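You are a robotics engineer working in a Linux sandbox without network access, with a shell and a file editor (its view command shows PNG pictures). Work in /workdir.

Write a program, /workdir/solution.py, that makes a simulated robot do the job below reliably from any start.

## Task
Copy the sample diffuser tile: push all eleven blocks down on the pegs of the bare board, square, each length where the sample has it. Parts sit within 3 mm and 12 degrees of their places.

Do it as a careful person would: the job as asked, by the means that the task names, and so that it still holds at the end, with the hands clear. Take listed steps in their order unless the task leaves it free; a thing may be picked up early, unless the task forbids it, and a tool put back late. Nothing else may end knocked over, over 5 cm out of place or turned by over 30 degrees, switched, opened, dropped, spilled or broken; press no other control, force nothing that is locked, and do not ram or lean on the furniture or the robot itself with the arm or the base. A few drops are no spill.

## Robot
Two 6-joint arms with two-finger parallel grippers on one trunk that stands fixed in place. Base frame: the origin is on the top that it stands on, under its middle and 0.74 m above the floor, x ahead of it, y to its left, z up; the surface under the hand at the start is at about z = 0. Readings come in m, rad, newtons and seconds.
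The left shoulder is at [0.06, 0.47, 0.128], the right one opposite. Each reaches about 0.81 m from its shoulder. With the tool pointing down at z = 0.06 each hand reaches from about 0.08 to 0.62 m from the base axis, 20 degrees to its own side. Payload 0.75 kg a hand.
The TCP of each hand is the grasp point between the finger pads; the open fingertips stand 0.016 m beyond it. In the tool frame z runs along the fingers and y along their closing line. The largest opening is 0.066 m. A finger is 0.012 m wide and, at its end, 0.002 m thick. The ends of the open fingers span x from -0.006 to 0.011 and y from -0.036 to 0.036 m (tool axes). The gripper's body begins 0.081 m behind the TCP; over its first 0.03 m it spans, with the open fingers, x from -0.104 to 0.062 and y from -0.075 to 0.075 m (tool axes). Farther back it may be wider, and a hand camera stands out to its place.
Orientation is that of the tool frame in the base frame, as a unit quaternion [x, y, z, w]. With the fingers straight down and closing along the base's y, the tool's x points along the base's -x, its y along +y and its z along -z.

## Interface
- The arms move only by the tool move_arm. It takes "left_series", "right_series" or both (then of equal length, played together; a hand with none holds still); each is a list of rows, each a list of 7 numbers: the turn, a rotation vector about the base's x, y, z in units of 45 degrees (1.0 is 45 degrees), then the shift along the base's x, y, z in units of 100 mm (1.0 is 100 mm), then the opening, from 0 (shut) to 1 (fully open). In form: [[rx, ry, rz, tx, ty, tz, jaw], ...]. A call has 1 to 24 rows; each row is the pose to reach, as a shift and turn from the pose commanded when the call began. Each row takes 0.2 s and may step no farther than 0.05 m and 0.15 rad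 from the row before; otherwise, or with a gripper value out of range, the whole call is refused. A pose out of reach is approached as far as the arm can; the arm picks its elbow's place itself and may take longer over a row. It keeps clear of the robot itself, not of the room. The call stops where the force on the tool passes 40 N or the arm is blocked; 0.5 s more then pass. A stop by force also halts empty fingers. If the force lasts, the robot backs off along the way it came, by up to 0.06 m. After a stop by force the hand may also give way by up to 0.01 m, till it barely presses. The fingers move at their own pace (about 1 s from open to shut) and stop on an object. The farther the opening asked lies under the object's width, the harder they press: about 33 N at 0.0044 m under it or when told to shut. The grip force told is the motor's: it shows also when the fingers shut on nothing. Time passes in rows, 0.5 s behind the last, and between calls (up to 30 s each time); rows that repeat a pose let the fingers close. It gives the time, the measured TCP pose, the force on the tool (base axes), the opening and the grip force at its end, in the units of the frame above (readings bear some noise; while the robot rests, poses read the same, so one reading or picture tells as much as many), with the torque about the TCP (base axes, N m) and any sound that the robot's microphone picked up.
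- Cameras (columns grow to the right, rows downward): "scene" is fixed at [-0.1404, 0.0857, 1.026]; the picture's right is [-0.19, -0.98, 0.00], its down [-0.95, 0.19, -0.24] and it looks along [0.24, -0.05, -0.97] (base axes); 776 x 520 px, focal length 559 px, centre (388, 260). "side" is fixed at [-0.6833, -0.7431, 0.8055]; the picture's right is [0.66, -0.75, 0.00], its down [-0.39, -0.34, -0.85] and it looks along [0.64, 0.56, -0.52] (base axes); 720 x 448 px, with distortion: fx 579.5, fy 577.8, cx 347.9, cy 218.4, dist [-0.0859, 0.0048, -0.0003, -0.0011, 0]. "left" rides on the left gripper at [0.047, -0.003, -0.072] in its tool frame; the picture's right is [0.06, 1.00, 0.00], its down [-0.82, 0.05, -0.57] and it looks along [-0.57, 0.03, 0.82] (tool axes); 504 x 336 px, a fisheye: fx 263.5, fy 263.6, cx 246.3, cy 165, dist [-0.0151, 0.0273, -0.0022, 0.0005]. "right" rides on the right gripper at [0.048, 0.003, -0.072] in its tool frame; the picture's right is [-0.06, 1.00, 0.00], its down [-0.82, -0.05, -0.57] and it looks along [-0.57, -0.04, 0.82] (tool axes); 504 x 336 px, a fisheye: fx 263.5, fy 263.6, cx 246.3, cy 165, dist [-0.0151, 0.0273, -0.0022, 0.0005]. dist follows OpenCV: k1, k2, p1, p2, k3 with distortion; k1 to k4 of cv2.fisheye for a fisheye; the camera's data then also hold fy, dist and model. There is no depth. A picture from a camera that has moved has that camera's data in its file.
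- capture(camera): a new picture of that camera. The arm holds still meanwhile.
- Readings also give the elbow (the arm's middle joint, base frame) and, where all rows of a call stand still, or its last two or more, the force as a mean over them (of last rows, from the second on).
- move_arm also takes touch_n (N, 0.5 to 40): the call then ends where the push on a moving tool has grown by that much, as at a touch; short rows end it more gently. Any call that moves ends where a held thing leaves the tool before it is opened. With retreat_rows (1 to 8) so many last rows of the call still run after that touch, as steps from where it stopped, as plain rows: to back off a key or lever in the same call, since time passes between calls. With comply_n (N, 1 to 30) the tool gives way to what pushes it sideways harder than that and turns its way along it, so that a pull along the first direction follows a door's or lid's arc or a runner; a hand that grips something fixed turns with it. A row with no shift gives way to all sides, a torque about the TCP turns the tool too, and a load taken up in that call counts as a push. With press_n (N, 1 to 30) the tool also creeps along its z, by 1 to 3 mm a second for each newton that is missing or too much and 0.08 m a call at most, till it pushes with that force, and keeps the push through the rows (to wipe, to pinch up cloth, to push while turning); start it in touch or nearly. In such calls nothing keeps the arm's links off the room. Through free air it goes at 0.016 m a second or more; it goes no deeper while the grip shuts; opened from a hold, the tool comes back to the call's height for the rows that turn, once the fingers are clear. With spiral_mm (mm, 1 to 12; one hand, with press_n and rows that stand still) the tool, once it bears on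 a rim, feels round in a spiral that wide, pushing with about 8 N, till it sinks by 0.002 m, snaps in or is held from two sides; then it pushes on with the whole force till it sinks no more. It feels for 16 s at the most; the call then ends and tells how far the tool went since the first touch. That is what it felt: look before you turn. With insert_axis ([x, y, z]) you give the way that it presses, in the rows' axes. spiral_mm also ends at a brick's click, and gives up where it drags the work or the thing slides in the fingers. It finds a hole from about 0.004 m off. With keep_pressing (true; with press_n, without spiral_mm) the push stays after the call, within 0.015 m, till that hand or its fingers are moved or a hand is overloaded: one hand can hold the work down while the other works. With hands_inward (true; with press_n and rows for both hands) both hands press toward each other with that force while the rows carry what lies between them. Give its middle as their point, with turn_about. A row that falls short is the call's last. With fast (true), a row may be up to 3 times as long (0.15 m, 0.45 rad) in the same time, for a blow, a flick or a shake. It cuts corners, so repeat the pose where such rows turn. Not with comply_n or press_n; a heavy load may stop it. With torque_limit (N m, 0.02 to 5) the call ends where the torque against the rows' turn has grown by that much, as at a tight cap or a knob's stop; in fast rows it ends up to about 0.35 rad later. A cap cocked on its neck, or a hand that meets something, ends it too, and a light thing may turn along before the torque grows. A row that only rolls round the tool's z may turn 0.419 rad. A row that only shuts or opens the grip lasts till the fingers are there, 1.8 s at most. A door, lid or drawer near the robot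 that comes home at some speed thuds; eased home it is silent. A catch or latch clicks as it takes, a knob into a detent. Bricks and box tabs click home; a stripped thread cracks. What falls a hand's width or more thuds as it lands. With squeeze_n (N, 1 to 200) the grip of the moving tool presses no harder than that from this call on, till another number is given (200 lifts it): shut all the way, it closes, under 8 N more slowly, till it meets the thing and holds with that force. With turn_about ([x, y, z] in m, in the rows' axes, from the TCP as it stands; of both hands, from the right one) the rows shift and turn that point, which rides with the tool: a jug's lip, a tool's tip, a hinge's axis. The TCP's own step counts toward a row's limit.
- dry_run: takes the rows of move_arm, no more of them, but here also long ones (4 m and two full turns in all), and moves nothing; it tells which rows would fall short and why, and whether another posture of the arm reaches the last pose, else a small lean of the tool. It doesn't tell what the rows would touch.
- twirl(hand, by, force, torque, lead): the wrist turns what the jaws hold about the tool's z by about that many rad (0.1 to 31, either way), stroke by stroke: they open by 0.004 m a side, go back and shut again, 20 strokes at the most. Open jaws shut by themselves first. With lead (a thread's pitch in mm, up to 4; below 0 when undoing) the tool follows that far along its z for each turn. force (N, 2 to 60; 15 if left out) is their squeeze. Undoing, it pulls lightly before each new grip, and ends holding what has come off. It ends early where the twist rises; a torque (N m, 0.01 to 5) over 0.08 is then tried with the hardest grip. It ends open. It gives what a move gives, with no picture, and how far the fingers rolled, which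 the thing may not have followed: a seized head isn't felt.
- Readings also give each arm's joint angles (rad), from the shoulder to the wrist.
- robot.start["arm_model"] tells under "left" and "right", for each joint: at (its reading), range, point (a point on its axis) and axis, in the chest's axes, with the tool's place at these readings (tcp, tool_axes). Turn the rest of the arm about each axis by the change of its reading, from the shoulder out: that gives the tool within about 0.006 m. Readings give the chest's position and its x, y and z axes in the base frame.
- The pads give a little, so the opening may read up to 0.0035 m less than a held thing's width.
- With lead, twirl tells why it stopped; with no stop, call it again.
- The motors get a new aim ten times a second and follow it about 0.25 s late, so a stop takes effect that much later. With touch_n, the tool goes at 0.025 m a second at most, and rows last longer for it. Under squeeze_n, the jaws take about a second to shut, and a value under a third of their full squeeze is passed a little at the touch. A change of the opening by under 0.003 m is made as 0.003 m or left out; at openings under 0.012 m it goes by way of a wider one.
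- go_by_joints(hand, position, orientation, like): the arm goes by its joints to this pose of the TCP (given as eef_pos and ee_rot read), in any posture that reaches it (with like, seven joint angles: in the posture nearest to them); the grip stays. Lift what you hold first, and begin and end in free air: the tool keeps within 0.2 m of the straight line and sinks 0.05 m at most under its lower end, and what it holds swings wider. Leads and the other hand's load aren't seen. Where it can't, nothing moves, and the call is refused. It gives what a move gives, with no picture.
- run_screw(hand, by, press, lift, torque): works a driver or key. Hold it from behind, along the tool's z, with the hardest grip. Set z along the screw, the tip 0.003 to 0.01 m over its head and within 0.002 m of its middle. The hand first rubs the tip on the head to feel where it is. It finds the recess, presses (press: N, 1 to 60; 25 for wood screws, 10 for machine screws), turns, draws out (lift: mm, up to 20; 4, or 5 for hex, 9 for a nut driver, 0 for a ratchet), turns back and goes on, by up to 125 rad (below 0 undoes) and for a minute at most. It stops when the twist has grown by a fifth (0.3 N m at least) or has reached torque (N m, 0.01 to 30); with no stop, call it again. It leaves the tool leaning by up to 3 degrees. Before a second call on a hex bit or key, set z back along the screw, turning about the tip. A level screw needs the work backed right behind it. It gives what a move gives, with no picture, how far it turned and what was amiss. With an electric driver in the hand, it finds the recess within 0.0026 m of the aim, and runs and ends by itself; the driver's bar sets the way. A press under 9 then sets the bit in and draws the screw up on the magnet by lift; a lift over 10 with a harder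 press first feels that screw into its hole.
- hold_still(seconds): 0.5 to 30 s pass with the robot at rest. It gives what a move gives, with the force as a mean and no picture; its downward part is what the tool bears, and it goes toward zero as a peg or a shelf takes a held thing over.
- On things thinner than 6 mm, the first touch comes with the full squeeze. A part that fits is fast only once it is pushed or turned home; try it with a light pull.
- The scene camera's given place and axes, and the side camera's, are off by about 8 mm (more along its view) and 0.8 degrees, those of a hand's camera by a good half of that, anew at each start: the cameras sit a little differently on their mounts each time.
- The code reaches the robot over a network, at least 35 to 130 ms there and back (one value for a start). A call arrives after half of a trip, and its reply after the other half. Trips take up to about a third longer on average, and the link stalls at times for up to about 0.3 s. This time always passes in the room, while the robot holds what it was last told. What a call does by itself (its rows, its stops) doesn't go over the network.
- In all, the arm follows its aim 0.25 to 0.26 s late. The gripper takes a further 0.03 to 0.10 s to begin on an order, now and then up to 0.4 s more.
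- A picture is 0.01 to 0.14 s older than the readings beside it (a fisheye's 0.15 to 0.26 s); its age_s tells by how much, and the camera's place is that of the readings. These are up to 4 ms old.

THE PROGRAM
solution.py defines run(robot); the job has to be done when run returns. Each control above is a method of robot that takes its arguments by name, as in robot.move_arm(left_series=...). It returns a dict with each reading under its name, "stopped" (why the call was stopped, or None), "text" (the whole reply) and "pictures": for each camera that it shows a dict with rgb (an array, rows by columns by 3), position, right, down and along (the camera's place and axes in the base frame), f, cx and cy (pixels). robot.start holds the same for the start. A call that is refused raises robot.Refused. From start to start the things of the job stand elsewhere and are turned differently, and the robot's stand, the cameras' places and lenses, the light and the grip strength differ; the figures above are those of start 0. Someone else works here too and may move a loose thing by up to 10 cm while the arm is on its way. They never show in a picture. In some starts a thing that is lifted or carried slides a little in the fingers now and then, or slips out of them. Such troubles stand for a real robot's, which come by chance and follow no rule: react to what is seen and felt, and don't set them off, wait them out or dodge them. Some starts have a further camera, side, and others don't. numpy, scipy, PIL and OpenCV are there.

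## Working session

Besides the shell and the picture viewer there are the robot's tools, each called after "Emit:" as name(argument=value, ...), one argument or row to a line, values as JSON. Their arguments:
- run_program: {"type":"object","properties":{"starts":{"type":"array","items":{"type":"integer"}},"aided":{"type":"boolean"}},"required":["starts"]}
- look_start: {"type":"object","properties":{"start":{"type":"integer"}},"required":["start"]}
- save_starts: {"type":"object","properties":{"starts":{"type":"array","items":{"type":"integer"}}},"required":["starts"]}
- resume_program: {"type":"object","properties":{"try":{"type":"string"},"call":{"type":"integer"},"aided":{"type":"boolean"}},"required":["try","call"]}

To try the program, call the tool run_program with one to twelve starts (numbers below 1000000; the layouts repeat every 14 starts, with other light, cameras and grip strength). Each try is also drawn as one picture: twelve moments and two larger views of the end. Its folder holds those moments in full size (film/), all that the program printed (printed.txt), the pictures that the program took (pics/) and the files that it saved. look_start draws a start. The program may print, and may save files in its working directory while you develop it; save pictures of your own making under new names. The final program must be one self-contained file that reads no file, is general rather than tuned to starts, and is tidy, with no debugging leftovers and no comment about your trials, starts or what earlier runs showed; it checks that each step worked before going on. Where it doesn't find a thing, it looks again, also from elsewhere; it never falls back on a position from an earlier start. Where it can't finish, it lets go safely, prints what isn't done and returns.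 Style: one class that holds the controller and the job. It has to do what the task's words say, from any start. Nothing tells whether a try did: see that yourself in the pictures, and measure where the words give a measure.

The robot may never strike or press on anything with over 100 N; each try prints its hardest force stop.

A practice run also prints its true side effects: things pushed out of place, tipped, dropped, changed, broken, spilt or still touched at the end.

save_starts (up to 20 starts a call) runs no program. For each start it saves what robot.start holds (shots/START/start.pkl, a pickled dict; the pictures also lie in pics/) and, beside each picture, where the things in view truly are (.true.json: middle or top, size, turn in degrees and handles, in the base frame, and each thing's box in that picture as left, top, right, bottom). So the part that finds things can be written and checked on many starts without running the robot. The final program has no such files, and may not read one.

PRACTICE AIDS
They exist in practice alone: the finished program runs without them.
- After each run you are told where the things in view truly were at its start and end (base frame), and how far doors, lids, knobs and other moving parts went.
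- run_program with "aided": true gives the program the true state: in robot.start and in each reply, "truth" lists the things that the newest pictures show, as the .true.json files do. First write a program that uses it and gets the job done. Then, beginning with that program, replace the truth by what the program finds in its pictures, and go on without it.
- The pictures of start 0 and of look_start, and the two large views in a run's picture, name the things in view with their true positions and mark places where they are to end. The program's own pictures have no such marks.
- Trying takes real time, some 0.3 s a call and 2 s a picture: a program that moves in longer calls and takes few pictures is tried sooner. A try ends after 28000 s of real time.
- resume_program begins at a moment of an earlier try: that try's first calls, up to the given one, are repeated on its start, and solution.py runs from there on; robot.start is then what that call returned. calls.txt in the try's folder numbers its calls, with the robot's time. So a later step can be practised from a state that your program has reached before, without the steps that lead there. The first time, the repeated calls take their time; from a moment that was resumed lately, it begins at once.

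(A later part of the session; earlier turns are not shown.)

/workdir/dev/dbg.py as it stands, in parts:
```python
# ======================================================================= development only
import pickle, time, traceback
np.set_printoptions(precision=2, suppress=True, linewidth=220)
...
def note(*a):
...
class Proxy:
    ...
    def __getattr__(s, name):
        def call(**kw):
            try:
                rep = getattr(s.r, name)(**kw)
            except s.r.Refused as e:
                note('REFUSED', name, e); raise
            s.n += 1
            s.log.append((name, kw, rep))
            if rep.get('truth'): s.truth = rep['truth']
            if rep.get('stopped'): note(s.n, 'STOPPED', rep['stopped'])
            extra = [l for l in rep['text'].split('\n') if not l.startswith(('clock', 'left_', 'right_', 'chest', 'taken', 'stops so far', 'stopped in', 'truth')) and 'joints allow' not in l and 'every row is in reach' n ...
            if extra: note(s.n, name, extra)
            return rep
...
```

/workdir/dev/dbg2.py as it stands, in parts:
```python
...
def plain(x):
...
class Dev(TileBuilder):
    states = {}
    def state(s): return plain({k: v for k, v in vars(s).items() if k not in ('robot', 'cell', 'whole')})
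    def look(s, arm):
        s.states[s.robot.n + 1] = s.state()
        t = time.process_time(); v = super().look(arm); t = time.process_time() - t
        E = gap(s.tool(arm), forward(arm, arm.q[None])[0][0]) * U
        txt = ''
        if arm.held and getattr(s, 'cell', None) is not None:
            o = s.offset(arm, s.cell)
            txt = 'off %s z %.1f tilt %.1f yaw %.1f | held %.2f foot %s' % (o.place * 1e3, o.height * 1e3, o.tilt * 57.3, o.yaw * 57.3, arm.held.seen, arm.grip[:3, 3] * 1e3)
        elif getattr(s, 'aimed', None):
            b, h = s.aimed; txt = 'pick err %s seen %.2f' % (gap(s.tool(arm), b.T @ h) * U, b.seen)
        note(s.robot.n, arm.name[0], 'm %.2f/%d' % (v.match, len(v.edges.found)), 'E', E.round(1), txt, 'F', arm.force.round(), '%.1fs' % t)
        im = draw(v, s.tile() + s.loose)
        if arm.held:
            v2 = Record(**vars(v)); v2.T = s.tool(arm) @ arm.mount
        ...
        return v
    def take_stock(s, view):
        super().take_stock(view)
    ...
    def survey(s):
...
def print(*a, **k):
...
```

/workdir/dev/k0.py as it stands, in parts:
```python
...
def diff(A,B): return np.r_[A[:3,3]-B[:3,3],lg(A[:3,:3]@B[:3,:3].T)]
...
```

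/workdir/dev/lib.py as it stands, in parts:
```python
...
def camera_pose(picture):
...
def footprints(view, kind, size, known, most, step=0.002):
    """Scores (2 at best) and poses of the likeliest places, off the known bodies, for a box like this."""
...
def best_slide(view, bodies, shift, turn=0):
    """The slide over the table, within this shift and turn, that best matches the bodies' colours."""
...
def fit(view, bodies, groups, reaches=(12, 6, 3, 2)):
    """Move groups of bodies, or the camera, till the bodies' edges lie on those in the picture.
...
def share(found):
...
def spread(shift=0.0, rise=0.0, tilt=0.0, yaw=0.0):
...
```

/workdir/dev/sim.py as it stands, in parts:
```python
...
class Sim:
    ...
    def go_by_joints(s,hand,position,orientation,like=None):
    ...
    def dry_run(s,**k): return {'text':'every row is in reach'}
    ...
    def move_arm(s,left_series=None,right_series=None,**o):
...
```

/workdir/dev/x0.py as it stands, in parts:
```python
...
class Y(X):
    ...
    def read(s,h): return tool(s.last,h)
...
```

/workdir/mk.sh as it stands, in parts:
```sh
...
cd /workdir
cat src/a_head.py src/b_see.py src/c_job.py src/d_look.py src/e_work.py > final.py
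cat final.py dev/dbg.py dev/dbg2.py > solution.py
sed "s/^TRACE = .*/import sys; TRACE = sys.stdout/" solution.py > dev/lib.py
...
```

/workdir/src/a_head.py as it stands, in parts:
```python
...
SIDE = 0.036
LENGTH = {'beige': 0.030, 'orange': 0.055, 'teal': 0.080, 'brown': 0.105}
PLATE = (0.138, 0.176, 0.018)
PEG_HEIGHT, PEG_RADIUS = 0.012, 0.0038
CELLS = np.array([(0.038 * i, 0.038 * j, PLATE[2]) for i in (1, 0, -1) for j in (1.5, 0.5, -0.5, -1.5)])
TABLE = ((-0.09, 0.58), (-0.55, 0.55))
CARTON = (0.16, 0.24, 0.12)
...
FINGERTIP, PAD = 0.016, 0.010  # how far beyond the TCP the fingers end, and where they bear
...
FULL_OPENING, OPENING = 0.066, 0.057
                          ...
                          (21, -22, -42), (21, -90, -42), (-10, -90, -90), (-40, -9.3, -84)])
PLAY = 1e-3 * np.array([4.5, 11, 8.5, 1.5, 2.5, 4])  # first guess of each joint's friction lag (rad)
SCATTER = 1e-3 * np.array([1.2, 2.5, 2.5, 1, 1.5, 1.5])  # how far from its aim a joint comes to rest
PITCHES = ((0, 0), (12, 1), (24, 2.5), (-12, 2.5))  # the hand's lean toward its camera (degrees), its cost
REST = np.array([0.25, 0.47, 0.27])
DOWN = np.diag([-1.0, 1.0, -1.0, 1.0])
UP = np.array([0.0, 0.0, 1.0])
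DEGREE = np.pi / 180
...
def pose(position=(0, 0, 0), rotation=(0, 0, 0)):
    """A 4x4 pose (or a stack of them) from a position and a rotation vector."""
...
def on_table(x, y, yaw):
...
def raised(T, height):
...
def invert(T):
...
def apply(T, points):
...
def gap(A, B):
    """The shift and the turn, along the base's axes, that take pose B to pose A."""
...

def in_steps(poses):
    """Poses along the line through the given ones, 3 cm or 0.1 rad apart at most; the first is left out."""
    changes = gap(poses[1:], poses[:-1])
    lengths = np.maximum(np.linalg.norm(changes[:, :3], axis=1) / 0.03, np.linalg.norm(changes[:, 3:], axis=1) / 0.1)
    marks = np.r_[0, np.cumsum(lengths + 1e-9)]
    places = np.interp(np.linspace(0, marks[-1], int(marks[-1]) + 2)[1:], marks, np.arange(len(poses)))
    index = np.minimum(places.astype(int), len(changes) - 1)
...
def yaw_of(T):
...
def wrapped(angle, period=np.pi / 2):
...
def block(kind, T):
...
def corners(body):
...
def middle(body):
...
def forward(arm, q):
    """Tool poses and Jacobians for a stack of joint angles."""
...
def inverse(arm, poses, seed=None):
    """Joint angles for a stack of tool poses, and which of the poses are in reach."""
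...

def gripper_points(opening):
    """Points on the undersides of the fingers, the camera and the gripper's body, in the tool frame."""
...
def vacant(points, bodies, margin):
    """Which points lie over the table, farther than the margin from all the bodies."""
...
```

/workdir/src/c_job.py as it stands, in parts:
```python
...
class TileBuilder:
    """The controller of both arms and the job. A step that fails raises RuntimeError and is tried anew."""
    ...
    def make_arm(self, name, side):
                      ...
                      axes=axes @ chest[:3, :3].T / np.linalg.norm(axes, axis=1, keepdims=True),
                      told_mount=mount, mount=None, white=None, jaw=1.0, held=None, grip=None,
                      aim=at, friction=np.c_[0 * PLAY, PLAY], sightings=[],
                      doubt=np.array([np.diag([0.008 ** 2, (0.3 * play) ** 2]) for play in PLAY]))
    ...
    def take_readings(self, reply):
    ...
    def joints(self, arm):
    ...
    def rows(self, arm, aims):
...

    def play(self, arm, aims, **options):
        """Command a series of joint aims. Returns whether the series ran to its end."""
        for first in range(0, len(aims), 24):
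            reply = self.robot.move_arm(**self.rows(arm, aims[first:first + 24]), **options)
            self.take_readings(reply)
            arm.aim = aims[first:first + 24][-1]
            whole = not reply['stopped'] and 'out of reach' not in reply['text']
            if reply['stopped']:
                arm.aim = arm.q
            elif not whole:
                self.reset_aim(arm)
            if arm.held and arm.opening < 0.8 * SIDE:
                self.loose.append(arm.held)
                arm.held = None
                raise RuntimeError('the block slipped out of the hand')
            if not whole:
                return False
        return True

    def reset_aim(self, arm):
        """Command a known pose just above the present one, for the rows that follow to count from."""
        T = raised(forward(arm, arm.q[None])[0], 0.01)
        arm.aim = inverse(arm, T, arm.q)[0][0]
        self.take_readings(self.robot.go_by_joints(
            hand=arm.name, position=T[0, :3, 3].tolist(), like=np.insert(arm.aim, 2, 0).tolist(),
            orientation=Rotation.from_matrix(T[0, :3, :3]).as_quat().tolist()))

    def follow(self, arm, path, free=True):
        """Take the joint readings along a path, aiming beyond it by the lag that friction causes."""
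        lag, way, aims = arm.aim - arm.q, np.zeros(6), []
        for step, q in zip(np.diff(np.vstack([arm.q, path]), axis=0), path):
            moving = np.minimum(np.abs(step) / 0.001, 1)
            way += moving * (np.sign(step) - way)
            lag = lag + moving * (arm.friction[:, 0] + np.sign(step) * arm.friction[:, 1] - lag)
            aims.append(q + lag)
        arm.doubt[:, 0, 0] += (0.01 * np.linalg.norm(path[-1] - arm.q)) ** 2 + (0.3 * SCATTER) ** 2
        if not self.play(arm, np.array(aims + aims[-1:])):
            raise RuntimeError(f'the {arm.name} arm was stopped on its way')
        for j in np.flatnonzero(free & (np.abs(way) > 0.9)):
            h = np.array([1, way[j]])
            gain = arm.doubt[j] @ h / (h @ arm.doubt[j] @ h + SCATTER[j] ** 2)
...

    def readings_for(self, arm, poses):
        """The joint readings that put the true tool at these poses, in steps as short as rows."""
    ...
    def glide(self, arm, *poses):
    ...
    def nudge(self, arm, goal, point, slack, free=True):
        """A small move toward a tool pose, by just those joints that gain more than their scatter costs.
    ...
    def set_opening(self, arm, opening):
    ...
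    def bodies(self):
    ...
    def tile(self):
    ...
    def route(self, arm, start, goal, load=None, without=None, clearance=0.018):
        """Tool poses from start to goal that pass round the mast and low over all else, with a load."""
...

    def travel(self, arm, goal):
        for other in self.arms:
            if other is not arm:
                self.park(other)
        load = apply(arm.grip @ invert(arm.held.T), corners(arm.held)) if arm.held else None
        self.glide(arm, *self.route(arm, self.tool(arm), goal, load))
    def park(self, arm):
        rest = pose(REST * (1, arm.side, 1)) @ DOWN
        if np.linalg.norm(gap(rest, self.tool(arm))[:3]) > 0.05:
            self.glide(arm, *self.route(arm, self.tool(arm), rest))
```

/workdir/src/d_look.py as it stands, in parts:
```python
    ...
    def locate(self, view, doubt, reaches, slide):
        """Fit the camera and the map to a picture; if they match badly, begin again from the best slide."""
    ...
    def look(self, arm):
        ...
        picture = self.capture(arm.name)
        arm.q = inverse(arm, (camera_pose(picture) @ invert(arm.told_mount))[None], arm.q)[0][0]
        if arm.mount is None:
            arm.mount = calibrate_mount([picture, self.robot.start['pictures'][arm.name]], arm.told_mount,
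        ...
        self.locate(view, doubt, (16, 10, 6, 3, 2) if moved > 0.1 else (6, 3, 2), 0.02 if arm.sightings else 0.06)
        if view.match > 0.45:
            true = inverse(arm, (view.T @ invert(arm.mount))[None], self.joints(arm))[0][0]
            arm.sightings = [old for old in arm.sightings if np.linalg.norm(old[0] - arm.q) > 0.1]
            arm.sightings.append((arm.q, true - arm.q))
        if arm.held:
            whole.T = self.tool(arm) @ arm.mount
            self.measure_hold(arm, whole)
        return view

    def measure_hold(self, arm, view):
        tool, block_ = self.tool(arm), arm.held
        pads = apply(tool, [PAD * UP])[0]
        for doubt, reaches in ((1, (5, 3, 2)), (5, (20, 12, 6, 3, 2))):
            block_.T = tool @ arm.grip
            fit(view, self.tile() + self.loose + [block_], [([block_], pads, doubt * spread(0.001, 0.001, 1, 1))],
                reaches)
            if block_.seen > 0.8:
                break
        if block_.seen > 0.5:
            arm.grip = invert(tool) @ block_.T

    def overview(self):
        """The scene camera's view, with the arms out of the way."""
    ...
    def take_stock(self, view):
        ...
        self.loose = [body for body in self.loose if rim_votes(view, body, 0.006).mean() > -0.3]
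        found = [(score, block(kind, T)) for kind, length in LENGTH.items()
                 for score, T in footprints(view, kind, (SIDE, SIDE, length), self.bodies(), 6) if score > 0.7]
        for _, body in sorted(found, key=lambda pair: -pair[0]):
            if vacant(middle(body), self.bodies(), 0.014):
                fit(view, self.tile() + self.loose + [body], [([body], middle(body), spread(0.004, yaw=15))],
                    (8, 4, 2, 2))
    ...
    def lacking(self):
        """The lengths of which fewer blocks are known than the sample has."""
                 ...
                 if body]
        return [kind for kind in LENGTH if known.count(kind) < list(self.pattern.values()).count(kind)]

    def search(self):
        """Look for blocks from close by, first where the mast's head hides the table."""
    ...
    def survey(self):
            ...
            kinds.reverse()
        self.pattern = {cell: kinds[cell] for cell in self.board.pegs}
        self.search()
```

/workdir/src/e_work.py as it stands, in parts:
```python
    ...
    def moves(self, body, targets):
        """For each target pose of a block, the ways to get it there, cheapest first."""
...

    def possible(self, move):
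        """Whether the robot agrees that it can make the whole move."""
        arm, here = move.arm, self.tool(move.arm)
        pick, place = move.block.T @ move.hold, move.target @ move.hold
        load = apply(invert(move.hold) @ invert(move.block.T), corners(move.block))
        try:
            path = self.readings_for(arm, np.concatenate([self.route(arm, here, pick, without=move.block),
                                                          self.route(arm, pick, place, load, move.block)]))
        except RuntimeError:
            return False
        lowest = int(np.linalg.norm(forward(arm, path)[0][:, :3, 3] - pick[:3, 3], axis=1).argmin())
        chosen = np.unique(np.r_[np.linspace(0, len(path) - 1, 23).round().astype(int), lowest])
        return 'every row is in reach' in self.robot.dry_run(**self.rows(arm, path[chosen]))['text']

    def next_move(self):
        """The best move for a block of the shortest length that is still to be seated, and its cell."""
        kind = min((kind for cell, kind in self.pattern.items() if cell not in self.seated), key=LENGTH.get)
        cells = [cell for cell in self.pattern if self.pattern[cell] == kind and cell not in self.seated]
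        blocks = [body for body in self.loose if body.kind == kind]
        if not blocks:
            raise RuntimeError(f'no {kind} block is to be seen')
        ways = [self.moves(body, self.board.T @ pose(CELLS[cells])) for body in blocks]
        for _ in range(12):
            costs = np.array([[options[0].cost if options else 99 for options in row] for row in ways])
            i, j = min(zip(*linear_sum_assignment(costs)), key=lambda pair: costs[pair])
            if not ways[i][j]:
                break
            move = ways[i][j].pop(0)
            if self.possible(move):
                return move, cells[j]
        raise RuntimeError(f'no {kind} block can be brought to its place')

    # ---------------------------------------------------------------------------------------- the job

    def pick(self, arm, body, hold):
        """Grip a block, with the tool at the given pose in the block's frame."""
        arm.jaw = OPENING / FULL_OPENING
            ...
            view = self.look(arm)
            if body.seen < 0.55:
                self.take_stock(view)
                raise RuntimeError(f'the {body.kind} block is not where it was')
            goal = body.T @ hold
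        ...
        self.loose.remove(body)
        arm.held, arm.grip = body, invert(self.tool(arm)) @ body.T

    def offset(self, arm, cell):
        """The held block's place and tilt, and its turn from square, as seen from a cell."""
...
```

```bash
cd /workdir; cp -r src src_v1; python3 - <<'EOF'
import re
def sub(path, old, new):
    s = open(path).read()
    assert s.count(old) == 1, (path, old, s.count(old))
    open(path, 'w').write(s.replace(old, new))

sub('src/a_head.py', """PLAY = 1e-3 * np.array([4.5, 11, 8.5, 1.5, 2.5, 4])  # first guess of each joint's friction lag (rad)
SCATTER = 1e-3 * np.array([1.2, 2.5, 2.5, 1, 1.5, 1.5])  # how far from its aim a joint comes to rest
""", """SAG = 1e-3 * np.array([0, -18, -3, 0, 0, 0])  # first guess of the aim that each joint needs to stay put (rad)
PLAY = 1e-3 * np.array([4, 12, 8.5, 1.5, 2.5, 4])  # and of its friction lag
SCATTER = 1e-3 * np.array([1.2, 2.5, 3, 1.5, 3, 2])  # how far from its aim a joint comes to rest
""")
sub('src/c_job.py', "aim=at, friction=np.c_[0 * PLAY, PLAY], sightings=[],", "aim=at, friction=np.c_[SAG, PLAY], sightings=[],")
s = open('src/c_job.py').read()
a, b = s.index("    def play(self"), s.index("    def readings_for(")
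s = s[:a] + '''    def play(self, arm, aims, **options):
        """Command a series of joint aims. Returns whether the series ran to its end."""
        poses = forward(arm, np.vstack([arm.aim, aims]))[0]
        counts = 1 + (strides(gap(poses[1:], poses[:-1])) / 1.4).astype(int)
        aims = np.concatenate([np.linspace(a, b, n + 1)[1:] for a, b, n in zip([arm.aim, *aims], aims, counts)])
        for first in range(0, len(aims), 24):
            reply = self.robot.move_arm(**self.rows(arm, aims[first:first + 24]), **options)
            self.take_readings(reply)
            arm.aim = aims[first:first + 24][-1]
            whole = not reply['stopped'] and 'out of reach' not in reply['text']
            if options or not whole:
                self.reset_aim(arm)
            if arm.held and arm.opening < 0.8 * SIDE:
                self.loose.append(arm.held)
                arm.held = None
                raise RuntimeError('the block slipped out of the hand')
            if not whole:
                return False
        return True

    def reset_aim(self, arm):
        """Command a known pose that keeps the arm where it is, for the rows that follow to count from."""
        for arm.aim in (arm.q + arm.friction[:, 0], arm.q):
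            T = forward(arm, arm.aim[None])[0][0]
            try:
                return self.take_readings(self.robot.go_by_joints(
                    hand=arm.name, position=T[:3, 3].tolist(), like=np.insert(arm.aim, 2, 0).tolist(),
                    orientation=Rotation.from_matrix(T[:3, :3]).as_quat().tolist()))
            except self.robot.Refused:
                arm.doubt[:, 0, 0] += PLAY ** 2

    def follow(self, arm, path, free=True):
        """Take the joint readings along a path, aiming beyond it by the lag that friction causes."""
        lag, way, aims = arm.aim - arm.q, np.zeros(6), []
        for step, q in zip(np.diff(np.vstack([arm.q, path]), axis=0), path):
            moving = np.minimum(np.abs(step) / 0.001, 1)
            way += moving * (np.sign(step) - way)
            lag = lag + moving * (arm.friction[:, 0] + np.sign(step) * arm.friction[:, 1] - lag)
            aims.append(q + lag)
        arm.doubt[:, 0, 0] += (0.01 * np.linalg.norm(path[-1] - arm.q)) ** 2 + (0.2 * SCATTER) ** 2
        if not self.play(arm, np.array(aims + aims[-1:])):
            raise RuntimeError(f'the {arm.name} arm was stopped on its way')
        for j in np.flatnonzero(free & (np.abs(way) > 0.9)):
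            h = np.array([1, way[j]])
            gain = arm.doubt[j] @ h / (h @ arm.doubt[j] @ h + SCATTER[j] ** 2)
            arm.friction[j] += gain * (arm.aim[j] - arm.q[j] - h @ arm.friction[j])
            arm.doubt[j] -= np.outer(gain, h @ arm.doubt[j])
        arm.friction[:, 1] = np.clip(arm.friction[:, 1], 0.4 * PLAY, 2 * PLAY)

''' + s[b:]
open('src/c_job.py', 'w').write(s)

sub('src/a_head.py', '''def in_steps(poses):
    """Poses along the line through the given ones, 3 cm or 0.1 rad apart at most; the first is left out."""
    changes = gap(poses[1:], poses[:-1])
    lengths = np.maximum(np.linalg.norm(changes[:, :3], axis=1) / 0.03, np.linalg.norm(changes[:, 3:], axis=1) / 0.1)
    marks = np.r_[0, np.cumsum(lengths + 1e-9)]
''', '''def strides(changes):
    """The lengths of shifts and turns, in steps of 3 cm or 0.1 rad."""
    return np.maximum(np.linalg.norm(changes[:, :3], axis=1) / 0.03, np.linalg.norm(changes[:, 3:], axis=1) / 0.1)


def in_steps(poses):
    """Poses along the line through the given ones, a step apart at most; the first is left out."""
    changes = gap(poses[1:], poses[:-1])
    marks = np.r_[0, np.cumsum(strides(changes) + 1e-9)]
''')

sub('src/d_look.py', "        arm.q = inverse(arm, (camera_pose(picture) @ invert(arm.told_mount))[None], arm.q)[0][0]\n", "")
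sub('src/d_look.py', '''        if view.match > 0.45:
            true = inverse(arm, (view.T @ invert(arm.mount))[None], self.joints(arm))[0][0]
            arm.sightings = [old for old in arm.sightings if np.linalg.norm(old[0] - arm.q) > 0.1]
            arm.sightings.append((arm.q, true - arm.q))
        if arm.held:
            whole.T = self.tool(arm) @ arm.mount
            self.measure_hold(arm, whole)
        return view

    def measure_hold(self, arm, view):
        tool, block_ = self.tool(arm), arm.held
        pads = apply(tool, [PAD * UP])[0]
        for doubt, reaches in ((1, (5, 3, 2)), (5, (20, 12, 6, 3, 2))):
            block_.T = tool @ arm.grip
            fit(view, self.tile() + self.loose + [block_], [([block_], pads, doubt * spread(0.001, 0.001, 1, 1))],
                reaches)
            if block_.seen > 0.8:
                break
        if block_.seen > 0.5:
            arm.grip = invert(tool) @ block_.T
''', '''        view.q = arm.q
        if view.match > 0.45:
            self.note_sighting(arm, view)
        if arm.held:
            whole.T = self.tool(arm) @ arm.mount
            self.measure_hold(arm, whole)
        return view

    def note_sighting(self, arm, view):
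        true = inverse(arm, (view.T @ invert(arm.mount))[None], view.q)[0][0]
        arm.sightings = [old for old in arm.sightings if np.linalg.norm(old[0] - view.q) > 0.1]
        arm.sightings.append((view.q, true - view.q))

    def measure_hold(self, arm, view):
        """Find how the held block sits in the fingers, also after it has slid."""
        tool, body = self.tool(arm), arm.held
        others = [Record(**vars(other)) for other in self.tile() + self.loose]
        pads, results = apply(tool, [PAD * UP])[0], []
        for doubt, reaches in ((1, (5, 3, 2)), (5, (20, 12, 6, 3, 2))):
            body.T = tool @ arm.grip
            fit(view, others + [body], [([body], pads, doubt * spread(0.001, 0.001, 1, 1))], reaches)
            results.append((body.seen, body.T))
            if body.seen > 0.8:
                break
        body.seen, body.T = max(results, key=lambda pair: pair[0])
        if body.seen > 0.5:
            arm.grip = invert(tool) @ body.T
''')
sub('src/d_look.py', '''        found = [(score, block(kind, T)) for kind, length in LENGTH.items()
                 for score, T in footprints(view, kind, (SIDE, SIDE, length), self.bodies(), 6) if score > 0.7]
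        for _, body in sorted(found, key=lambda pair: -pair[0]):
            if vacant(middle(body), self.bodies(), 0.014):
''', '''        found = [(score, block(kind, T)) for kind in self.lacking()
                 for score, T in footprints(view, kind, (SIDE, SIDE, LENGTH[kind]), self.bodies(), 6) if score > 0.7]
        for _, body in sorted(found, key=lambda pair: -pair[0]):
            if body.kind in self.lacking() and vacant(middle(body), self.bodies(), 0.014):
''')
sub('src/d_look.py', "        return [kind for kind in LENGTH if known.count(kind) < list(self.pattern.values()).count(kind)]",
    "        return [kind for kind in LENGTH if known.count(kind) < list(self.pattern.values()).count(kind)\n                or not self.pattern]")
sub('src/d_look.py', '''        self.pattern = {cell: kinds[cell] for cell in self.board.pegs}
        self.search()
''', '''        self.pattern = {cell: kinds[cell] for cell in self.board.pegs}
        self.centre_map(views)
        self.search()

    def centre_map(self, views):
        """Shift the map, which the scene camera drew, to where the hands place it on average."""
        errors = [gap(forward(arm, view.q[None])[0][0], view.T @ invert(arm.mount))[:3]
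                  for arm, view in zip(self.arms, views)]
        shift = pose(np.mean(errors, 0) * (1, 1, 0))
        for thing in self.bodies() + views + [self.scene]:
            thing.T = shift @ thing.T
        for arm, view in zip(self.arms, views):
            self.note_sighting(arm, view)

    def find_board(self, view):
        """Fit the map to a scene picture; if the board has been moved, find it again."""
        self.locate(view, spread(0.005, 0.005, 0.5, 0.5), (8, 4, 2), 0.02)
        if self.board.seen > 0.6 and view.match > 0.45:
            self.scene.T = view.T
            return
        view.T, tile, results = self.scene.T, self.tile(), []
        before = [invert(self.board.T) @ body.T for body in tile]
        yaw = yaw_of(self.board.T)
        for _, T in [(0, self.board.T)] + footprints(view, 'kit', PLATE, self.scenery, 2, 0.004):
            T = on_table(*T[:2, 3], yaw + wrapped(yaw_of(T) - yaw))
            for body, local in zip(tile, before):
                body.T = T @ local
            slide = best_slide(view, tile, 0.036, 25)
            for body in tile:
                body.T = slide @ body.T
            edges = fit(view, tile, [(tile, middle(self.board), spread(0.01, yaw=8))])
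            results.append((share(edges.found), self.board.T))
        match, T = max(results, key=lambda pair: pair[0])
        for body, local in zip(tile, before):
            body.T = T @ local
        if match < 0.45:
            raise RuntimeError('the board is not to be seen')
''')
sub('src/a_head.py', "TABLE = ((-0.09, 0.58), (-0.55, 0.55))", "TABLE = ((-0.09, 0.58), (-0.55, 0.55))")

s = open('src/e_work.py').read()
a, b = s.index("    def possible(self"), s.index("    # ---------------------------------------------------------------------------------------- the job")
s = s[:a] + '''    def possible(self, move):
        """Whether the robot agrees that it can make the whole move, once the other arm is parked."""
        arm, here = move.arm, self.tool(move.arm)
        pick, place = move.block.T @ move.hold, move.target @ move.hold
        load = apply(invert(move.hold) @ invert(move.block.T), corners(move.block))
        try:
            path = self.readings_for(arm, np.concatenate([self.route(arm, here, pick, without=move.block),
                                                          self.route(arm, pick, place, load, move.block)]))
        except RuntimeError:
            return False
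        lowest = int(np.linalg.norm(forward(arm, path)[0][:, :3, 3] - pick[:3, 3], axis=1).argmin())
        path = path[np.unique(np.r_[np.linspace(0, len(path) - 1, 23).round().astype(int), lowest])]
        other = self.other(arm)
        parked = inverse(other, rest_pose(other)[None])[0].repeat(len(path), 0)
        reply = self.robot.dry_run(**self.rows(arm, path + arm.friction[:, 0]), **self.rows(other, parked))
        return 'fall short' not in reply['text']

    def next_move(self):
        """The best move for a block of the shortest length that is still to be seated, and its cell."""
        kind = min((kind for cell, kind in self.pattern.items() if cell not in self.seated), key=LENGTH.get)
        cells = [cell for cell in self.pattern if self.pattern[cell] == kind and cell not in self.seated]
        blocks = [body for body in self.loose if body.kind == kind]
        if not blocks:
            raise RuntimeError(f'no {kind} block is to be seen')
        ways = [self.moves(body, self.board.T @ pose(CELLS[cells])) for body in blocks]
        for _ in range(60):
            costs = np.array([[options[0].cost if options else 99 for options in row] for row in ways])
            i, j = min(zip(*linear_sum_assignment(costs)), key=lambda pair: costs[pair])
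            if not ways[i][j]:
                break
            move = ways[i][j].pop(0)
            if self.possible(move):
                return move, cells[j]
        raise RuntimeError(f'no {kind} block can be brought to its place')

''' + s[b:]
a = s.index("    def offset(self")
s = s[:a] + '''    def let_go(self, arm):
        """Open the fingers and draw them up, off the block."""
        body, arm.held = arm.held, None
        body.T = self.tool(arm) @ arm.grip
        self.set_opening(arm, OPENING)
        self.glide(arm, raised(self.tool(arm), 0.05))

    def put_down(self, arm, target):
        """Stand the held block on the table."""
        self.travel(arm, raised(target, 0.015) @ invert(arm.grip))
        self.look(arm)
        self.follow(arm, self.readings_for(arm, (raised(target, -0.004) @ invert(arm.grip))[None]), free=False)
        body = arm.held
        self.loose.append(body)
        self.let_go(arm)
        body.T = target

    def offset(self, arm, cell):
        """The held block's place and tilt, and its turn from square, as seen from a cell."""
        T = invert(self.board.T @ pose(CELLS[cell])) @ self.tool(arm) @ arm.grip
        return Record(place=T[:2, 3], height=T[2, 3], tilt=np.linalg.norm(T[:2, 2]), yaw=wrapped(yaw_of(T)), T=T)

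    def sight(self, arm, cell):
        """The offset after a new look."""
        if self.look(arm).match < 0.45 or self.board.seen < 0.35:
            raise RuntimeError('the board is not where it was')
        return self.offset(arm, cell)

    def steer(self, arm, cell, height, place=(0, 0), free=True):
        """Move the held block's foot to this height and place over a cell, upright and square."""
        now = self.offset(arm, cell)
        goal = self.board.T @ pose(CELLS[cell] + (*place, height), (yaw_of(now.T) - now.yaw) * UP)
        foot = (self.tool(arm) @ arm.grip)[:3, 3]
        self.nudge(arm, goal @ invert(arm.grip), foot, spread(0.0004, 0.001, 0.6, 0.3), free)

    def lower(self, arm, cell):
        """Bring the held block down between its neighbours, lining it up above each, onto its peg."""
        near = [(LENGTH[body.kind], (CELLS[other] - CELLS[cell])[:2]) for other, body in self.seated.items()
                if np.linalg.norm(CELLS[other] - CELLS[cell]) < 1.6 * SIDE]
        tries, last = 0, None
        for _ in range(50):
            now = self.sight(arm, cell)
            if now.height < PEG_HEIGHT - 0.002:
                return
            gate = max([top for top, _ in near if top < now.height + 0.002] + [PEG_HEIGHT])
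            tries, last = (tries + 1 if gate == last else 0), gate
            between = any(top > gate for top, _ in near)
            sides = np.array([np.sign(way) for top, way in near if top >= gate > PEG_HEIGHT] + [(0, 0)])
            place = -0.001 * (sides.max(0) + sides.min(0))
            above = now.height - gate
            if gate == PEG_HEIGHT and above < 0.0005 and tries > 3:
                return
            lined_up = (np.linalg.norm(now.place - place) < 0.001 + 0.0001 * tries
                        and abs(now.yaw) < DEGREE and now.tilt < 1.5 * DEGREE)
            if above > 0.006:
                self.steer(arm, cell, max(now.height - (0.014 if between else 0.06), gate + 0.003), place, not between)
            elif lined_up:
                self.steer(arm, cell, gate - 0.005, place, free=False)
            else:
                self.steer(arm, cell, gate + 0.0025, place, free=above > 0.0005 and not between)
        raise RuntimeError('the block does not go down between its neighbours')

    def press_home(self, arm, cell):
        """Push the held block down on its peg, feeling for the hole if it stands on the peg's top."""
        for _ in range(4):
            self.lower(arm, cell)
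            now = self.offset(arm, cell)
            if now.height > PEG_HEIGHT - 0.002:
                self.play(arm, np.array([arm.aim] * 3), press_n=15, insert_axis=[0, 0, -1], spiral_mm=3)
                now = self.sight(arm, cell)
            if now.height < PEG_HEIGHT - 0.002:
                for push in (0.012, 0.02):
                    self.steer(arm, cell, -push, now.place, free=False)
                    now = self.sight(arm, cell)
                    if now.height < 0.001 and np.linalg.norm(now.place) < 0.003:
                        self.reset_aim(arm)
                        return
            self.steer(arm, cell, PEG_HEIGHT + 0.003, now.place, free=False)
        raise RuntimeError('the block does not go down on its peg')

    def seat(self, arm, cell, target):
        body = arm.held
        top = max([LENGTH[other.kind] for other in self.seated.values()] + [PEG_HEIGHT])
        self.travel(arm, raised(target, top + 0.02) @ invert(arm.grip))
        self.press_home(arm, cell)
        for _ in range(3):
            if abs(self.offset(arm, cell).yaw) < 0.8 * DEGREE:
                break
            self.steer(arm, cell, 0, self.offset(arm, cell).place, free=False)
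            self.look(arm)
        self.seated[cell] = body
        self.board.pegs.remove(cell)
        self.let_go(arm)
        self.look(arm)

    def clear_hands(self):
        """Take the hands from where they start, over the things, to where they hide nothing."""
        for arm in self.arms:
            self.reset_aim(arm)
            here = self.tool(arm)
            way = [pose((0.24, here[1, 3] + 0.03 * arm.side, 0.25)) @ DOWN, rest_pose(arm)]
            lifted = raised(here, max(0.245 - here[2, 3], 0))
            self.glide(arm, *[lifted] * int(inverse(arm, lifted[None])[1][0]), *way)

    def recover(self):
        """Put back what a hand holds, and bring the map up to date."""
        for arm in self.arms:
            if arm.held:
                self.put_down(arm, arm.origin)
        view = self.overview()
        self.find_board(view)
        self.take_stock(view)
        self.search()

    def build(self):
        self.clear_hands()
        self.survey()
        troubles, unsettled = 0, False
        while len(self.seated) < len(self.pattern) and troubles < 6:
            try:
                if unsettled:
                    self.recover()
                unsettled = True
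                move, cell = self.next_move()
                self.pick(move.arm, move.block, move.hold)
                self.seat(move.arm, cell, move.target)
                unsettled = False
            except (RuntimeError, self.robot.Refused) as trouble:
                print('Trouble:', trouble)
                troubles += 1
        for arm in self.arms:
            self.park(arm)


def run(robot):
    TileBuilder(robot).build()
'''
s = s.replace("""            if body.seen < 0.55:
                self.take_stock(view)
""", """            if body.seen < 0.45:
                self.loose.remove(body)
                self.take_stock(view)
""").replace("arm.held, arm.grip = body, invert(self.tool(arm)) @ body.T", "arm.held, arm.grip, arm.origin = body, invert(self.tool(arm)) @ body.T, body.T")
open('src/e_work.py', 'w').write(s)

sub('src/c_job.py', '''    def travel(self, arm, goal):
        for other in self.arms:
            if other is not arm:
                self.park(other)
''', '''    def other(self, arm):
        return self.arms[arm is self.arms[0]]

    def travel(self, arm, goal):
        self.park(self.other(arm))
''')
sub('src/c_job.py', "        rest = pose(REST * (1, arm.side, 1)) @ DOWN\n", "        rest = rest_pose(arm)\n")
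sub('src/a_head.py', "def gripper_points(opening):", '''def rest_pose(arm):
    return pose(REST * (1, arm.side, 1)) @ DOWN


def gripper_points(opening):''')
sub('src/c_job.py', "jaw=1.0, held=None, grip=None,", "jaw=1.0, held=None, grip=None, origin=None,")
sub('dev/dbg2.py', "    def state(s): return plain(", "    def state(s): return copy.deepcopy(plain(")
sub('dev/dbg2.py', "if k not in ('robot', 'cell', 'whole')})", "if k not in ('robot', 'cell', 'whole')}))")
sub('dev/dbg.py', "import pickle, time, traceback", "import copy, pickle, time, traceback")
sub('dev/dbg2.py', "    def take_stock(s, view):", """    def steer(s, arm, cell, height, place=(0, 0), free=True):
        note('    steer %.1f %.1f z %.1f' % (place[0] * 1e3, place[1] * 1e3, height * 1e3)); super().steer(arm, cell, height, place, free)
    def take_stock(s, view):""")
sub('dev/dbg2.py', "'m %.2f/%d' % (v.match, len(v.edges.found))", "'m %.2f/%d b%.2f' % (v.match, len(v.edges.found), s.board.seen)")
sub('dev/dbg.py', "if extra: note(s.n, name, extra)", "if extra: note(s.n, name, [x[:150] for x in extra])")
EOF
./mk.sh; cd dev; time python3 sim.py 0 | grep -v steer | tail -30 | cut -c1-200
```

```text
402 stock [('br', 110, -162, 53), ('br', 29, 96, 52), ('te', 250, -159, 40), ('te', 1, -235, 40)]
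== move right teal [   0.72 -234.58] cell 7 cost 0.2 pitch 0 0.6s
405 r m 0.91/361 b0.94 E [-4.4  3.3 -0.6  0.4 -0.7  0.5] pick err [-0.26 -1.59 70.04  0.08 -0.11  0.04] seen 0.99 F [0 0 0] 0.3s
407 r m 0.95/310 b0.88 E [-4.9  2.8 -0.8  0.4 -0.8  0.5] pick err [-0.52 -0.15 30.7   0.17 -0.13  0.16] seen 1.00 F [0 0 0] 0.3s
409 r m 0.95/305 b0.69 E [-5.1  3.1 -0.9  0.5 -0.7  0.7] pick err [-0.08 -0.92 -0.75 -0.21  0.01  0.07] seen 0.99 F [0 0 0] 0.3s
410 gripped 0.035 33
412 r m 0.66/514 b0.57 E [-5.8  3.8 14.1  0.6 -1.4  0.1] off [-2.38  1.28] z 103.6 tilt 0.4 yaw -0.2 | held 1.00 foot [-0.7  -0.43 75.25] F [0 0 0] 0.6s
414 r m 0.59/569 b0.55 E [-5.5  4.7 14.2  0.5 -1.1  0.1] off [-3.32 -3.91] z 59.2 tilt 0.1 yaw 0.0 | held 1.00 foot [-0.73 -0.42 75.25] F [0 0 0] 0.6s
416 r m 0.60/560 b0.58 E [-5.8  4.3 13.8  0.8 -1.1  0. ] off [-1.29 -0.19] z 56.3 tilt 0.8 yaw -0.1 | held 0.99 foot [-0.73 -0.42 75.22] F [0 0 0] 0.5s
418 r m 0.59/563 b0.60 E [-6.   4.3 13.3  0.8 -0.9 -0. ] off [-1.11  0.02] z 50.2 tilt 0.5 yaw -0.1 | held 0.99 foot [-0.73 -0.42 75.24] F [0 0 0] 0.5s
420 r m 0.56/579 b0.58 E [-5.8  5.2 12.9  0.6 -0.6  0.1] off [ 0.58 -0.05] z 36.6 tilt 1.2 yaw 0.2 | held 1.00 foot [-0.73 -0.42 75.27] F [0 0 0] 0.5s
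422 r m 0.55/585 b0.53 E [-5.5  5.7 13.   0.6 -0.5  0.2] off [ 0.59 -0.33] z 33.7 tilt 1.8 yaw 0.4 | held 1.00 foot [-0.72 -0.41 75.27] F [0 0 0] 0.5s
424 r m 0.55/581 b0.57 E [-5.6  5.9 12.8  0.6 -0.4  0.2] off [0.49 0.36] z 33.5 tilt 1.8 yaw 0.1 | held 1.00 foot [-0.72 -0.41 75.26] F [0 0 0] 0.5s
426 r m 0.55/580 b0.58 E [-5.7  5.9 12.8  0.6 -0.3  0.2] off [0.92 0.74] z 33.5 tilt 1.7 yaw 0.0 | held 1.00 foot [-0.72 -0.42 75.27] F [0 0 0] 0.5s
428 r m 0.56/576 b0.59 E [-5.9  6.3 13.3  0.5 -0.4  0.1] off [0.35 0.09] z 32.8 tilt 0.6 yaw -0.0 | held 1.00 foot [-0.71 -0.41 75.26] F [0 0 0] 0.6s
430 r m 0.56/560 b0.57 E [-6.   6.4 12.7  0.5 -0.3  0.1] off [0.57 0.11] z 24.5 tilt 0.9 yaw 0.0 | held 1.00 foot [-1.01 -0.47 75.31] F [0 0 0] 0.6s
432 r m 0.54/566 b0.57 E [-6.3  6.3 12.2  0.7 -0.2  0.1] off [-0.17  0.04] z 15.9 tilt 1.6 yaw -0.1 | held 0.98 foot [-0.72 -0.46 75.27] F [0 0 0] 0.6s
434 r m 0.55/571 b0.50 E [-6.3  6.5 12.2  0.7 -0.2  0.1] off [-0.15 -0.08] z 14.6 tilt 1.7 yaw 0.1 | held 0.98 foot [-0.75 -0.41 75.27] F [0 0 0] 0.6s
436 r m 0.55/566 b0.53 E [-6.5  6.5 12.1  0.7 -0.2  0.1] off [-0.2  -0.03] z 14.6 tilt 1.7 yaw -0.0 | held 0.98 foot [-0.75 -0.42 75.27] F [0 0 0] 0.6s
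438 r m 0.56/567 b0.53 E [-6.6  6.5 12.1  0.7 -0.1  0.2] off [-0.21 -0.05] z 14.6 tilt 1.8 yaw -0.0 | held 0.98 foot [-0.75 -0.43 75.27] F [0 0 0] 0.6s
440 r m 0.56/569 b0.53 E [-6.7  6.6 12.2  0.7 -0.1  0.2] off [-0.25 -0.06] z 14.6 tilt 1.8 yaw -0.0 | held 0.98 foot [-0.74 -0.43 75.27] F [0 0 0] 0.6s
442 r m 0.55/568 b0.53 E [-6.8  6.6 12.2  0.7 -0.1  0.2] off [-0.22 -0.04] z 14.6 tilt 1.8 yaw -0.0 | held 0.98 foot [-0.75 -0.42 75.27] F [0 0 0] 0.6s
444 r m 0.56/570 b0.53 E [-6.9  6.6 12.1  0.7 -0.1  0.2] off [-0.23 -0.04] z 14.6 tilt 1.8 yaw -0.0 | held 0.98 foot [-0.74 -0.42 75.27] F [0 0 0] 0.5s
446 r m 0.55/566 b0.55 E [-7.   6.5 12.1  0.7 -0.1  0.2] off [-0.4  -0.11] z 14.5 tilt 1.8 yaw -0.2 | held 0.98 foot [-0.74 -0.43 75.27] F [0 0 0] 0.6s
448 r m 0.54/570 b0.50 E [-7.1  6.6 11.9  0.8 -0.1  0.2] off [-0.37  0.13] z 14.3 tilt 1.4 yaw 0.1 | held 0.99 foot [-0.75 -0.41 75.27] F [0 0 0] 0.6s
450 r m 0.52/572 b0.47 E [-7.6  7.  12.3  0.6 -0.2  0.2] off [-0.4  -0.59] z 8.6 tilt 0.1 yaw 0.1 | held 1.00 foot [-0.71 -0.42 75.26] F [0 0 0] 0.6s
452 r m 0.57/561 b0.00 E [-8.6  7.3 14.6 -0.2 -0.8  0.1] off [-1.64 -2.14] z -9.6 tilt 1.0 yaw -0.2 | held 1.00 foot [-0.67 -0.48 75.25] F [0 0 0] 0.6s
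Trouble: the board is not where it was
Trouble: the board is not where it was
seated {}
real	1m8.685s
user	2m0.719s
sys	0m0.608s
```

```bash
cd /workdir/dev; python3 sim.py 0 > ../tmp/sim0.txt; grep -n "Trouble\|seated\|move" ../tmp/sim0.txt | cut -c1-120; grep -v steer ../tmp/sim0.txt | awk '$3=="m" && $4+0<0.8' | head -20 | cut -c1-170
```

```text
5:== move left beige [132.05 214.35] cell 1 cost 2.1 pitch 0 1.1s
18:31 seated 1 seen 0.48 friction [ 0.67  0.18 -1.11  0.26 -1.89 -0.55  3.98 11.33  7.9   1.52  2.77  3.83]
19:== move left beige [242.57 266.4 ] cell 11 cost 2.3 pitch 0 0.9s
36:55 seated 11 seen 0.47 friction [-0.82  1.1  -1.21  0.06  0.23 -0.09  3.98 10.95  7.62  1.51  2.76  3.82]
37:== move right beige [ 174.51 -327.44] cell 4 cost 2.3 pitch 0 0.5s
54:80 seated 4 seen 0.49 friction [-0.15  0.81  0.26  1.03 -0.31  1.13  3.89 11.96  8.48  1.49  2.41  3.91]
55:== move right beige [  89.34 -236.4 ] cell 9 cost 5.1 pitch 12 0.4s
72:106 seated 9 seen 0.52 friction [ 0.27  0.1  -1.44  0.82  0.86  0.41  3.89 11.5   8.11  1.46  2.38  3.68]
73:== move left orange [ 23.45 184.88] cell 3 cost 0.0 pitch 0 0.6s
90:131 seated 3 seen 0.37 friction [-0.6  -0.1   0.09  0.74 -0.99 -0.2   3.97 11.01  7.52  1.36  2.77  3.67]
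91:== move right orange [ 206.09 -228.28] cell 8 cost 1.4 pitch 0 0.4s
110:158 seated 8 seen 0.44 friction [-0.12 -1.88  0.14 -0.01 -0.02  1.07  3.9  11.73  8.07  1.5   2.26  3.65]
111:== move left teal [215.38 196.42] cell 0 cost 0.1 pitch 0 0.9s
216:Trouble: the block does not go down between its neighbours
217:Trouble: the block does not go down between its neighbours
220:== move right teal [   3.11 -237.56] cell 10 cost 0.1 pitch 0 0.8s
230:Trouble: the board is not where it was
231:Trouble: the board is not where it was
234:== move right teal [   4.84 -237.44] cell 10 cost 0.1 pitch 0 0.9s
240:Trouble: the board is not where it was
241:Trouble: the board is not where it was
244:== move left teal [218.29 197.06] cell 0 cost 0.1 pitch 0 0.8s
265:341 seated 0 seen 0.48 friction [-0.76 -1.1   0.02  0.4  -1.32  0.52  3.96 11.12  7.68  1.3   2.81  3.8 ]
266:== move right teal [   4.61 -234.58] cell 7 cost 0.2 pitch 0 0.6s
292:Trouble: the board is not where it was
293:Trouble: the board is not where it was
296:== move right teal [   2.3  -235.07] cell 10 cost 0.1 pitch 0 0.6s
308:Trouble: the board is not where it was
309:Trouble: the board is not where it was
312:== move right teal [   0.72 -234.58] cell 7 cost 0.2 pitch 0 0.6s
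358:Trouble: the board is not where it was
359:Trouble: the board is not where it was
360:seated {}
45 l m 0.78/423 b0.71 E [-0.3 -0.1 -1.9 -0.1 -0.1 -0.3] off [-0.57 -1.36] z 14.9 tilt 0.9 yaw 0.1 | held 1.00 foot [-0.03  0.31 26.04] F [0 0 0] 0.4s
47 l m 0.79/414 b0.74 E [-0.1 -0.3 -1.8 -0.  -0.1 -0.3] off [0.29 0.08] z 14.9 tilt 0.6 yaw 0.1 | held 1.00 foot [-0.02  0.31 26.03] F [0 0 0] 0.3s
51 l m 0.78/293 b0.77 E [ 0.  -0.6 -1.7 -0.  -0.2 -0.3] off [ 0.14 -0.82] z -11.6 tilt 1.2 yaw -0.1 | held 0.98 foot [-0.01  0.34 26.03] F [0 0 0] 0.3s
66 r m 0.66/331 b0.95 E [-2.   2.1 -4.   0.1 -1.   0.4] off [ 0.43 -0.29] z 49.6 tilt 0.2 yaw -0.2 | held 0.99 foot [-0.63  1.05 25.11] F [0 0 0] 0.5s
68 r m 0.68/317 b0.96 E [-2.   2.  -3.8  0.1 -0.9  0.4] off [-0.33  0.54] z 32.7 tilt 1.3 yaw -0.0 | held 0.92 foot [-0.63  1.03 25.1 ] F [0 0 0] 0.5s
70 r m 0.63/291 b0.85 E [-2.2  2.3 -4.2  0.1 -1.2  0.4] off [-0.87  0.85] z 22.4 tilt 0.1 yaw -0.2 | held 0.91 foot [-0.62  1.05 25.09] F [0 0 0] 0.5s
72 r m 0.62/298 b0.85 E [-2.3  2.6 -4.4  0.1 -1.5  0.4] off [-0.39 -0.46] z 13.3 tilt 1.0 yaw -0.2 | held 0.91 foot [-0.62  1.04 25.09] F [0 0 0] 0.5s
74 r m 0.63/273 b0.81 E [-2.4  2.6 -4.8  0.2 -1.7  0.4] off [-0.03  0.13] z 6.1 tilt 1.2 yaw -0.1 | held 0.93 foot [-0.62  1.04 25.11] F [0 0 0] 0.4s
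76 r m 0.59/234 b0.74 E [-2.4  2.9 -5.   0.1 -1.9  0.5] off [-0.2  -0.36] z -12.6 tilt 0.9 yaw -0.1 | held 0.97 foot [-0.56  1.05 25.06] F [0 0 0] 0.5s
80 r m 0.60/556 b0.95 E [-1.3  2.4 -3.6  0.1 -0.7  0.4]  F [0 0 0] 0.5s
92 r m 0.73/602 b1.00 E [-1.2  1.2 -4.1  0.3 -0.9  0.5] off [-0.07  0.17] z 50.9 tilt 0.5 yaw 0.2 | held 0.85 foot [-3.31  0.29 25.29] F [0 0 0] 0.6s
94 r m 0.71/702 b1.00 E [-1.5  1.5 -4.5  0.1 -1.   0.5] off [-1.78 -1.23] z 31.9 tilt 0.3 yaw 0.1 | held 0.89 foot [-3.31  0.3  25.27] F [0 0 0] 0.6s
96 r m 0.65/607 b0.99 E [-1.5  1.7 -4.4  0.  -1.1  0.6] off [-1.53 -1.8 ] z 25.3 tilt 1.0 yaw 0.2 | held 0.96 foot [-3.32  0.27 25.33] F [0 0 0] 0.6s
98 r m 0.61/603 b0.98 E [-1.6  1.8 -4.1 -0.1 -1.1  0.6] off [-0.27 -0.27] z 15.2 tilt 1.5 yaw -0.0 | held 0.96 foot [-3.32  0.23 25.33] F [0 0 0] 0.6s
100 r m 0.60/596 b0.95 E [-1.8  1.9 -4.5 -0.2 -1.2  0.6] off [0.05 0.02] z 6.8 tilt 0.8 yaw 0.0 | held 0.97 foot [-3.33  0.24 25.34] F [0 0 0] 0.6s
102 r m 0.71/659 b0.93 E [-2.3  1.8 -5.4  0.3 -1.5  0.6] off [0.46 0.76] z -11.7 tilt 0.9 yaw -0.0 | held 0.98 foot [-3.28  0.26 25.31] F [0 0 0] 0.6s
106 r m 0.70/879 b0.99 E [-1.7  1.7 -4.   0.  -1.   0.5]  F [0 0 0] 0.6s
117 l m 0.75/338 b0.93 E [ 0.2 -3.5 -1.5  0.3 -0.1 -0.2] off [-1.01 -1.16] z 50.4 tilt 0.4 yaw 0.2 | held 0.95 foot [-1.73  0.45 50.23] F [0 0 0] 0.4s
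119 l m 0.64/374 b0.90 E [ 0.3 -2.2 -1.9 -0.   0.1 -0.5] off [0.93 4.25] z 14.5 tilt 0.6 yaw -0.5 | held 0.95 foot [-1.73  0.46 50.22] F [0 0 0] 0.6s
121 l m 0.70/357 b0.77 E [-0.  -1.2 -1.9 -0.   0.1 -0.5] off [-0.54  1.1 ] z 14.4 tilt 0.6 yaw 0.0 | held 0.95 foot [-1.73  0.46 50.23] F [0 0 0] 0.6s
```

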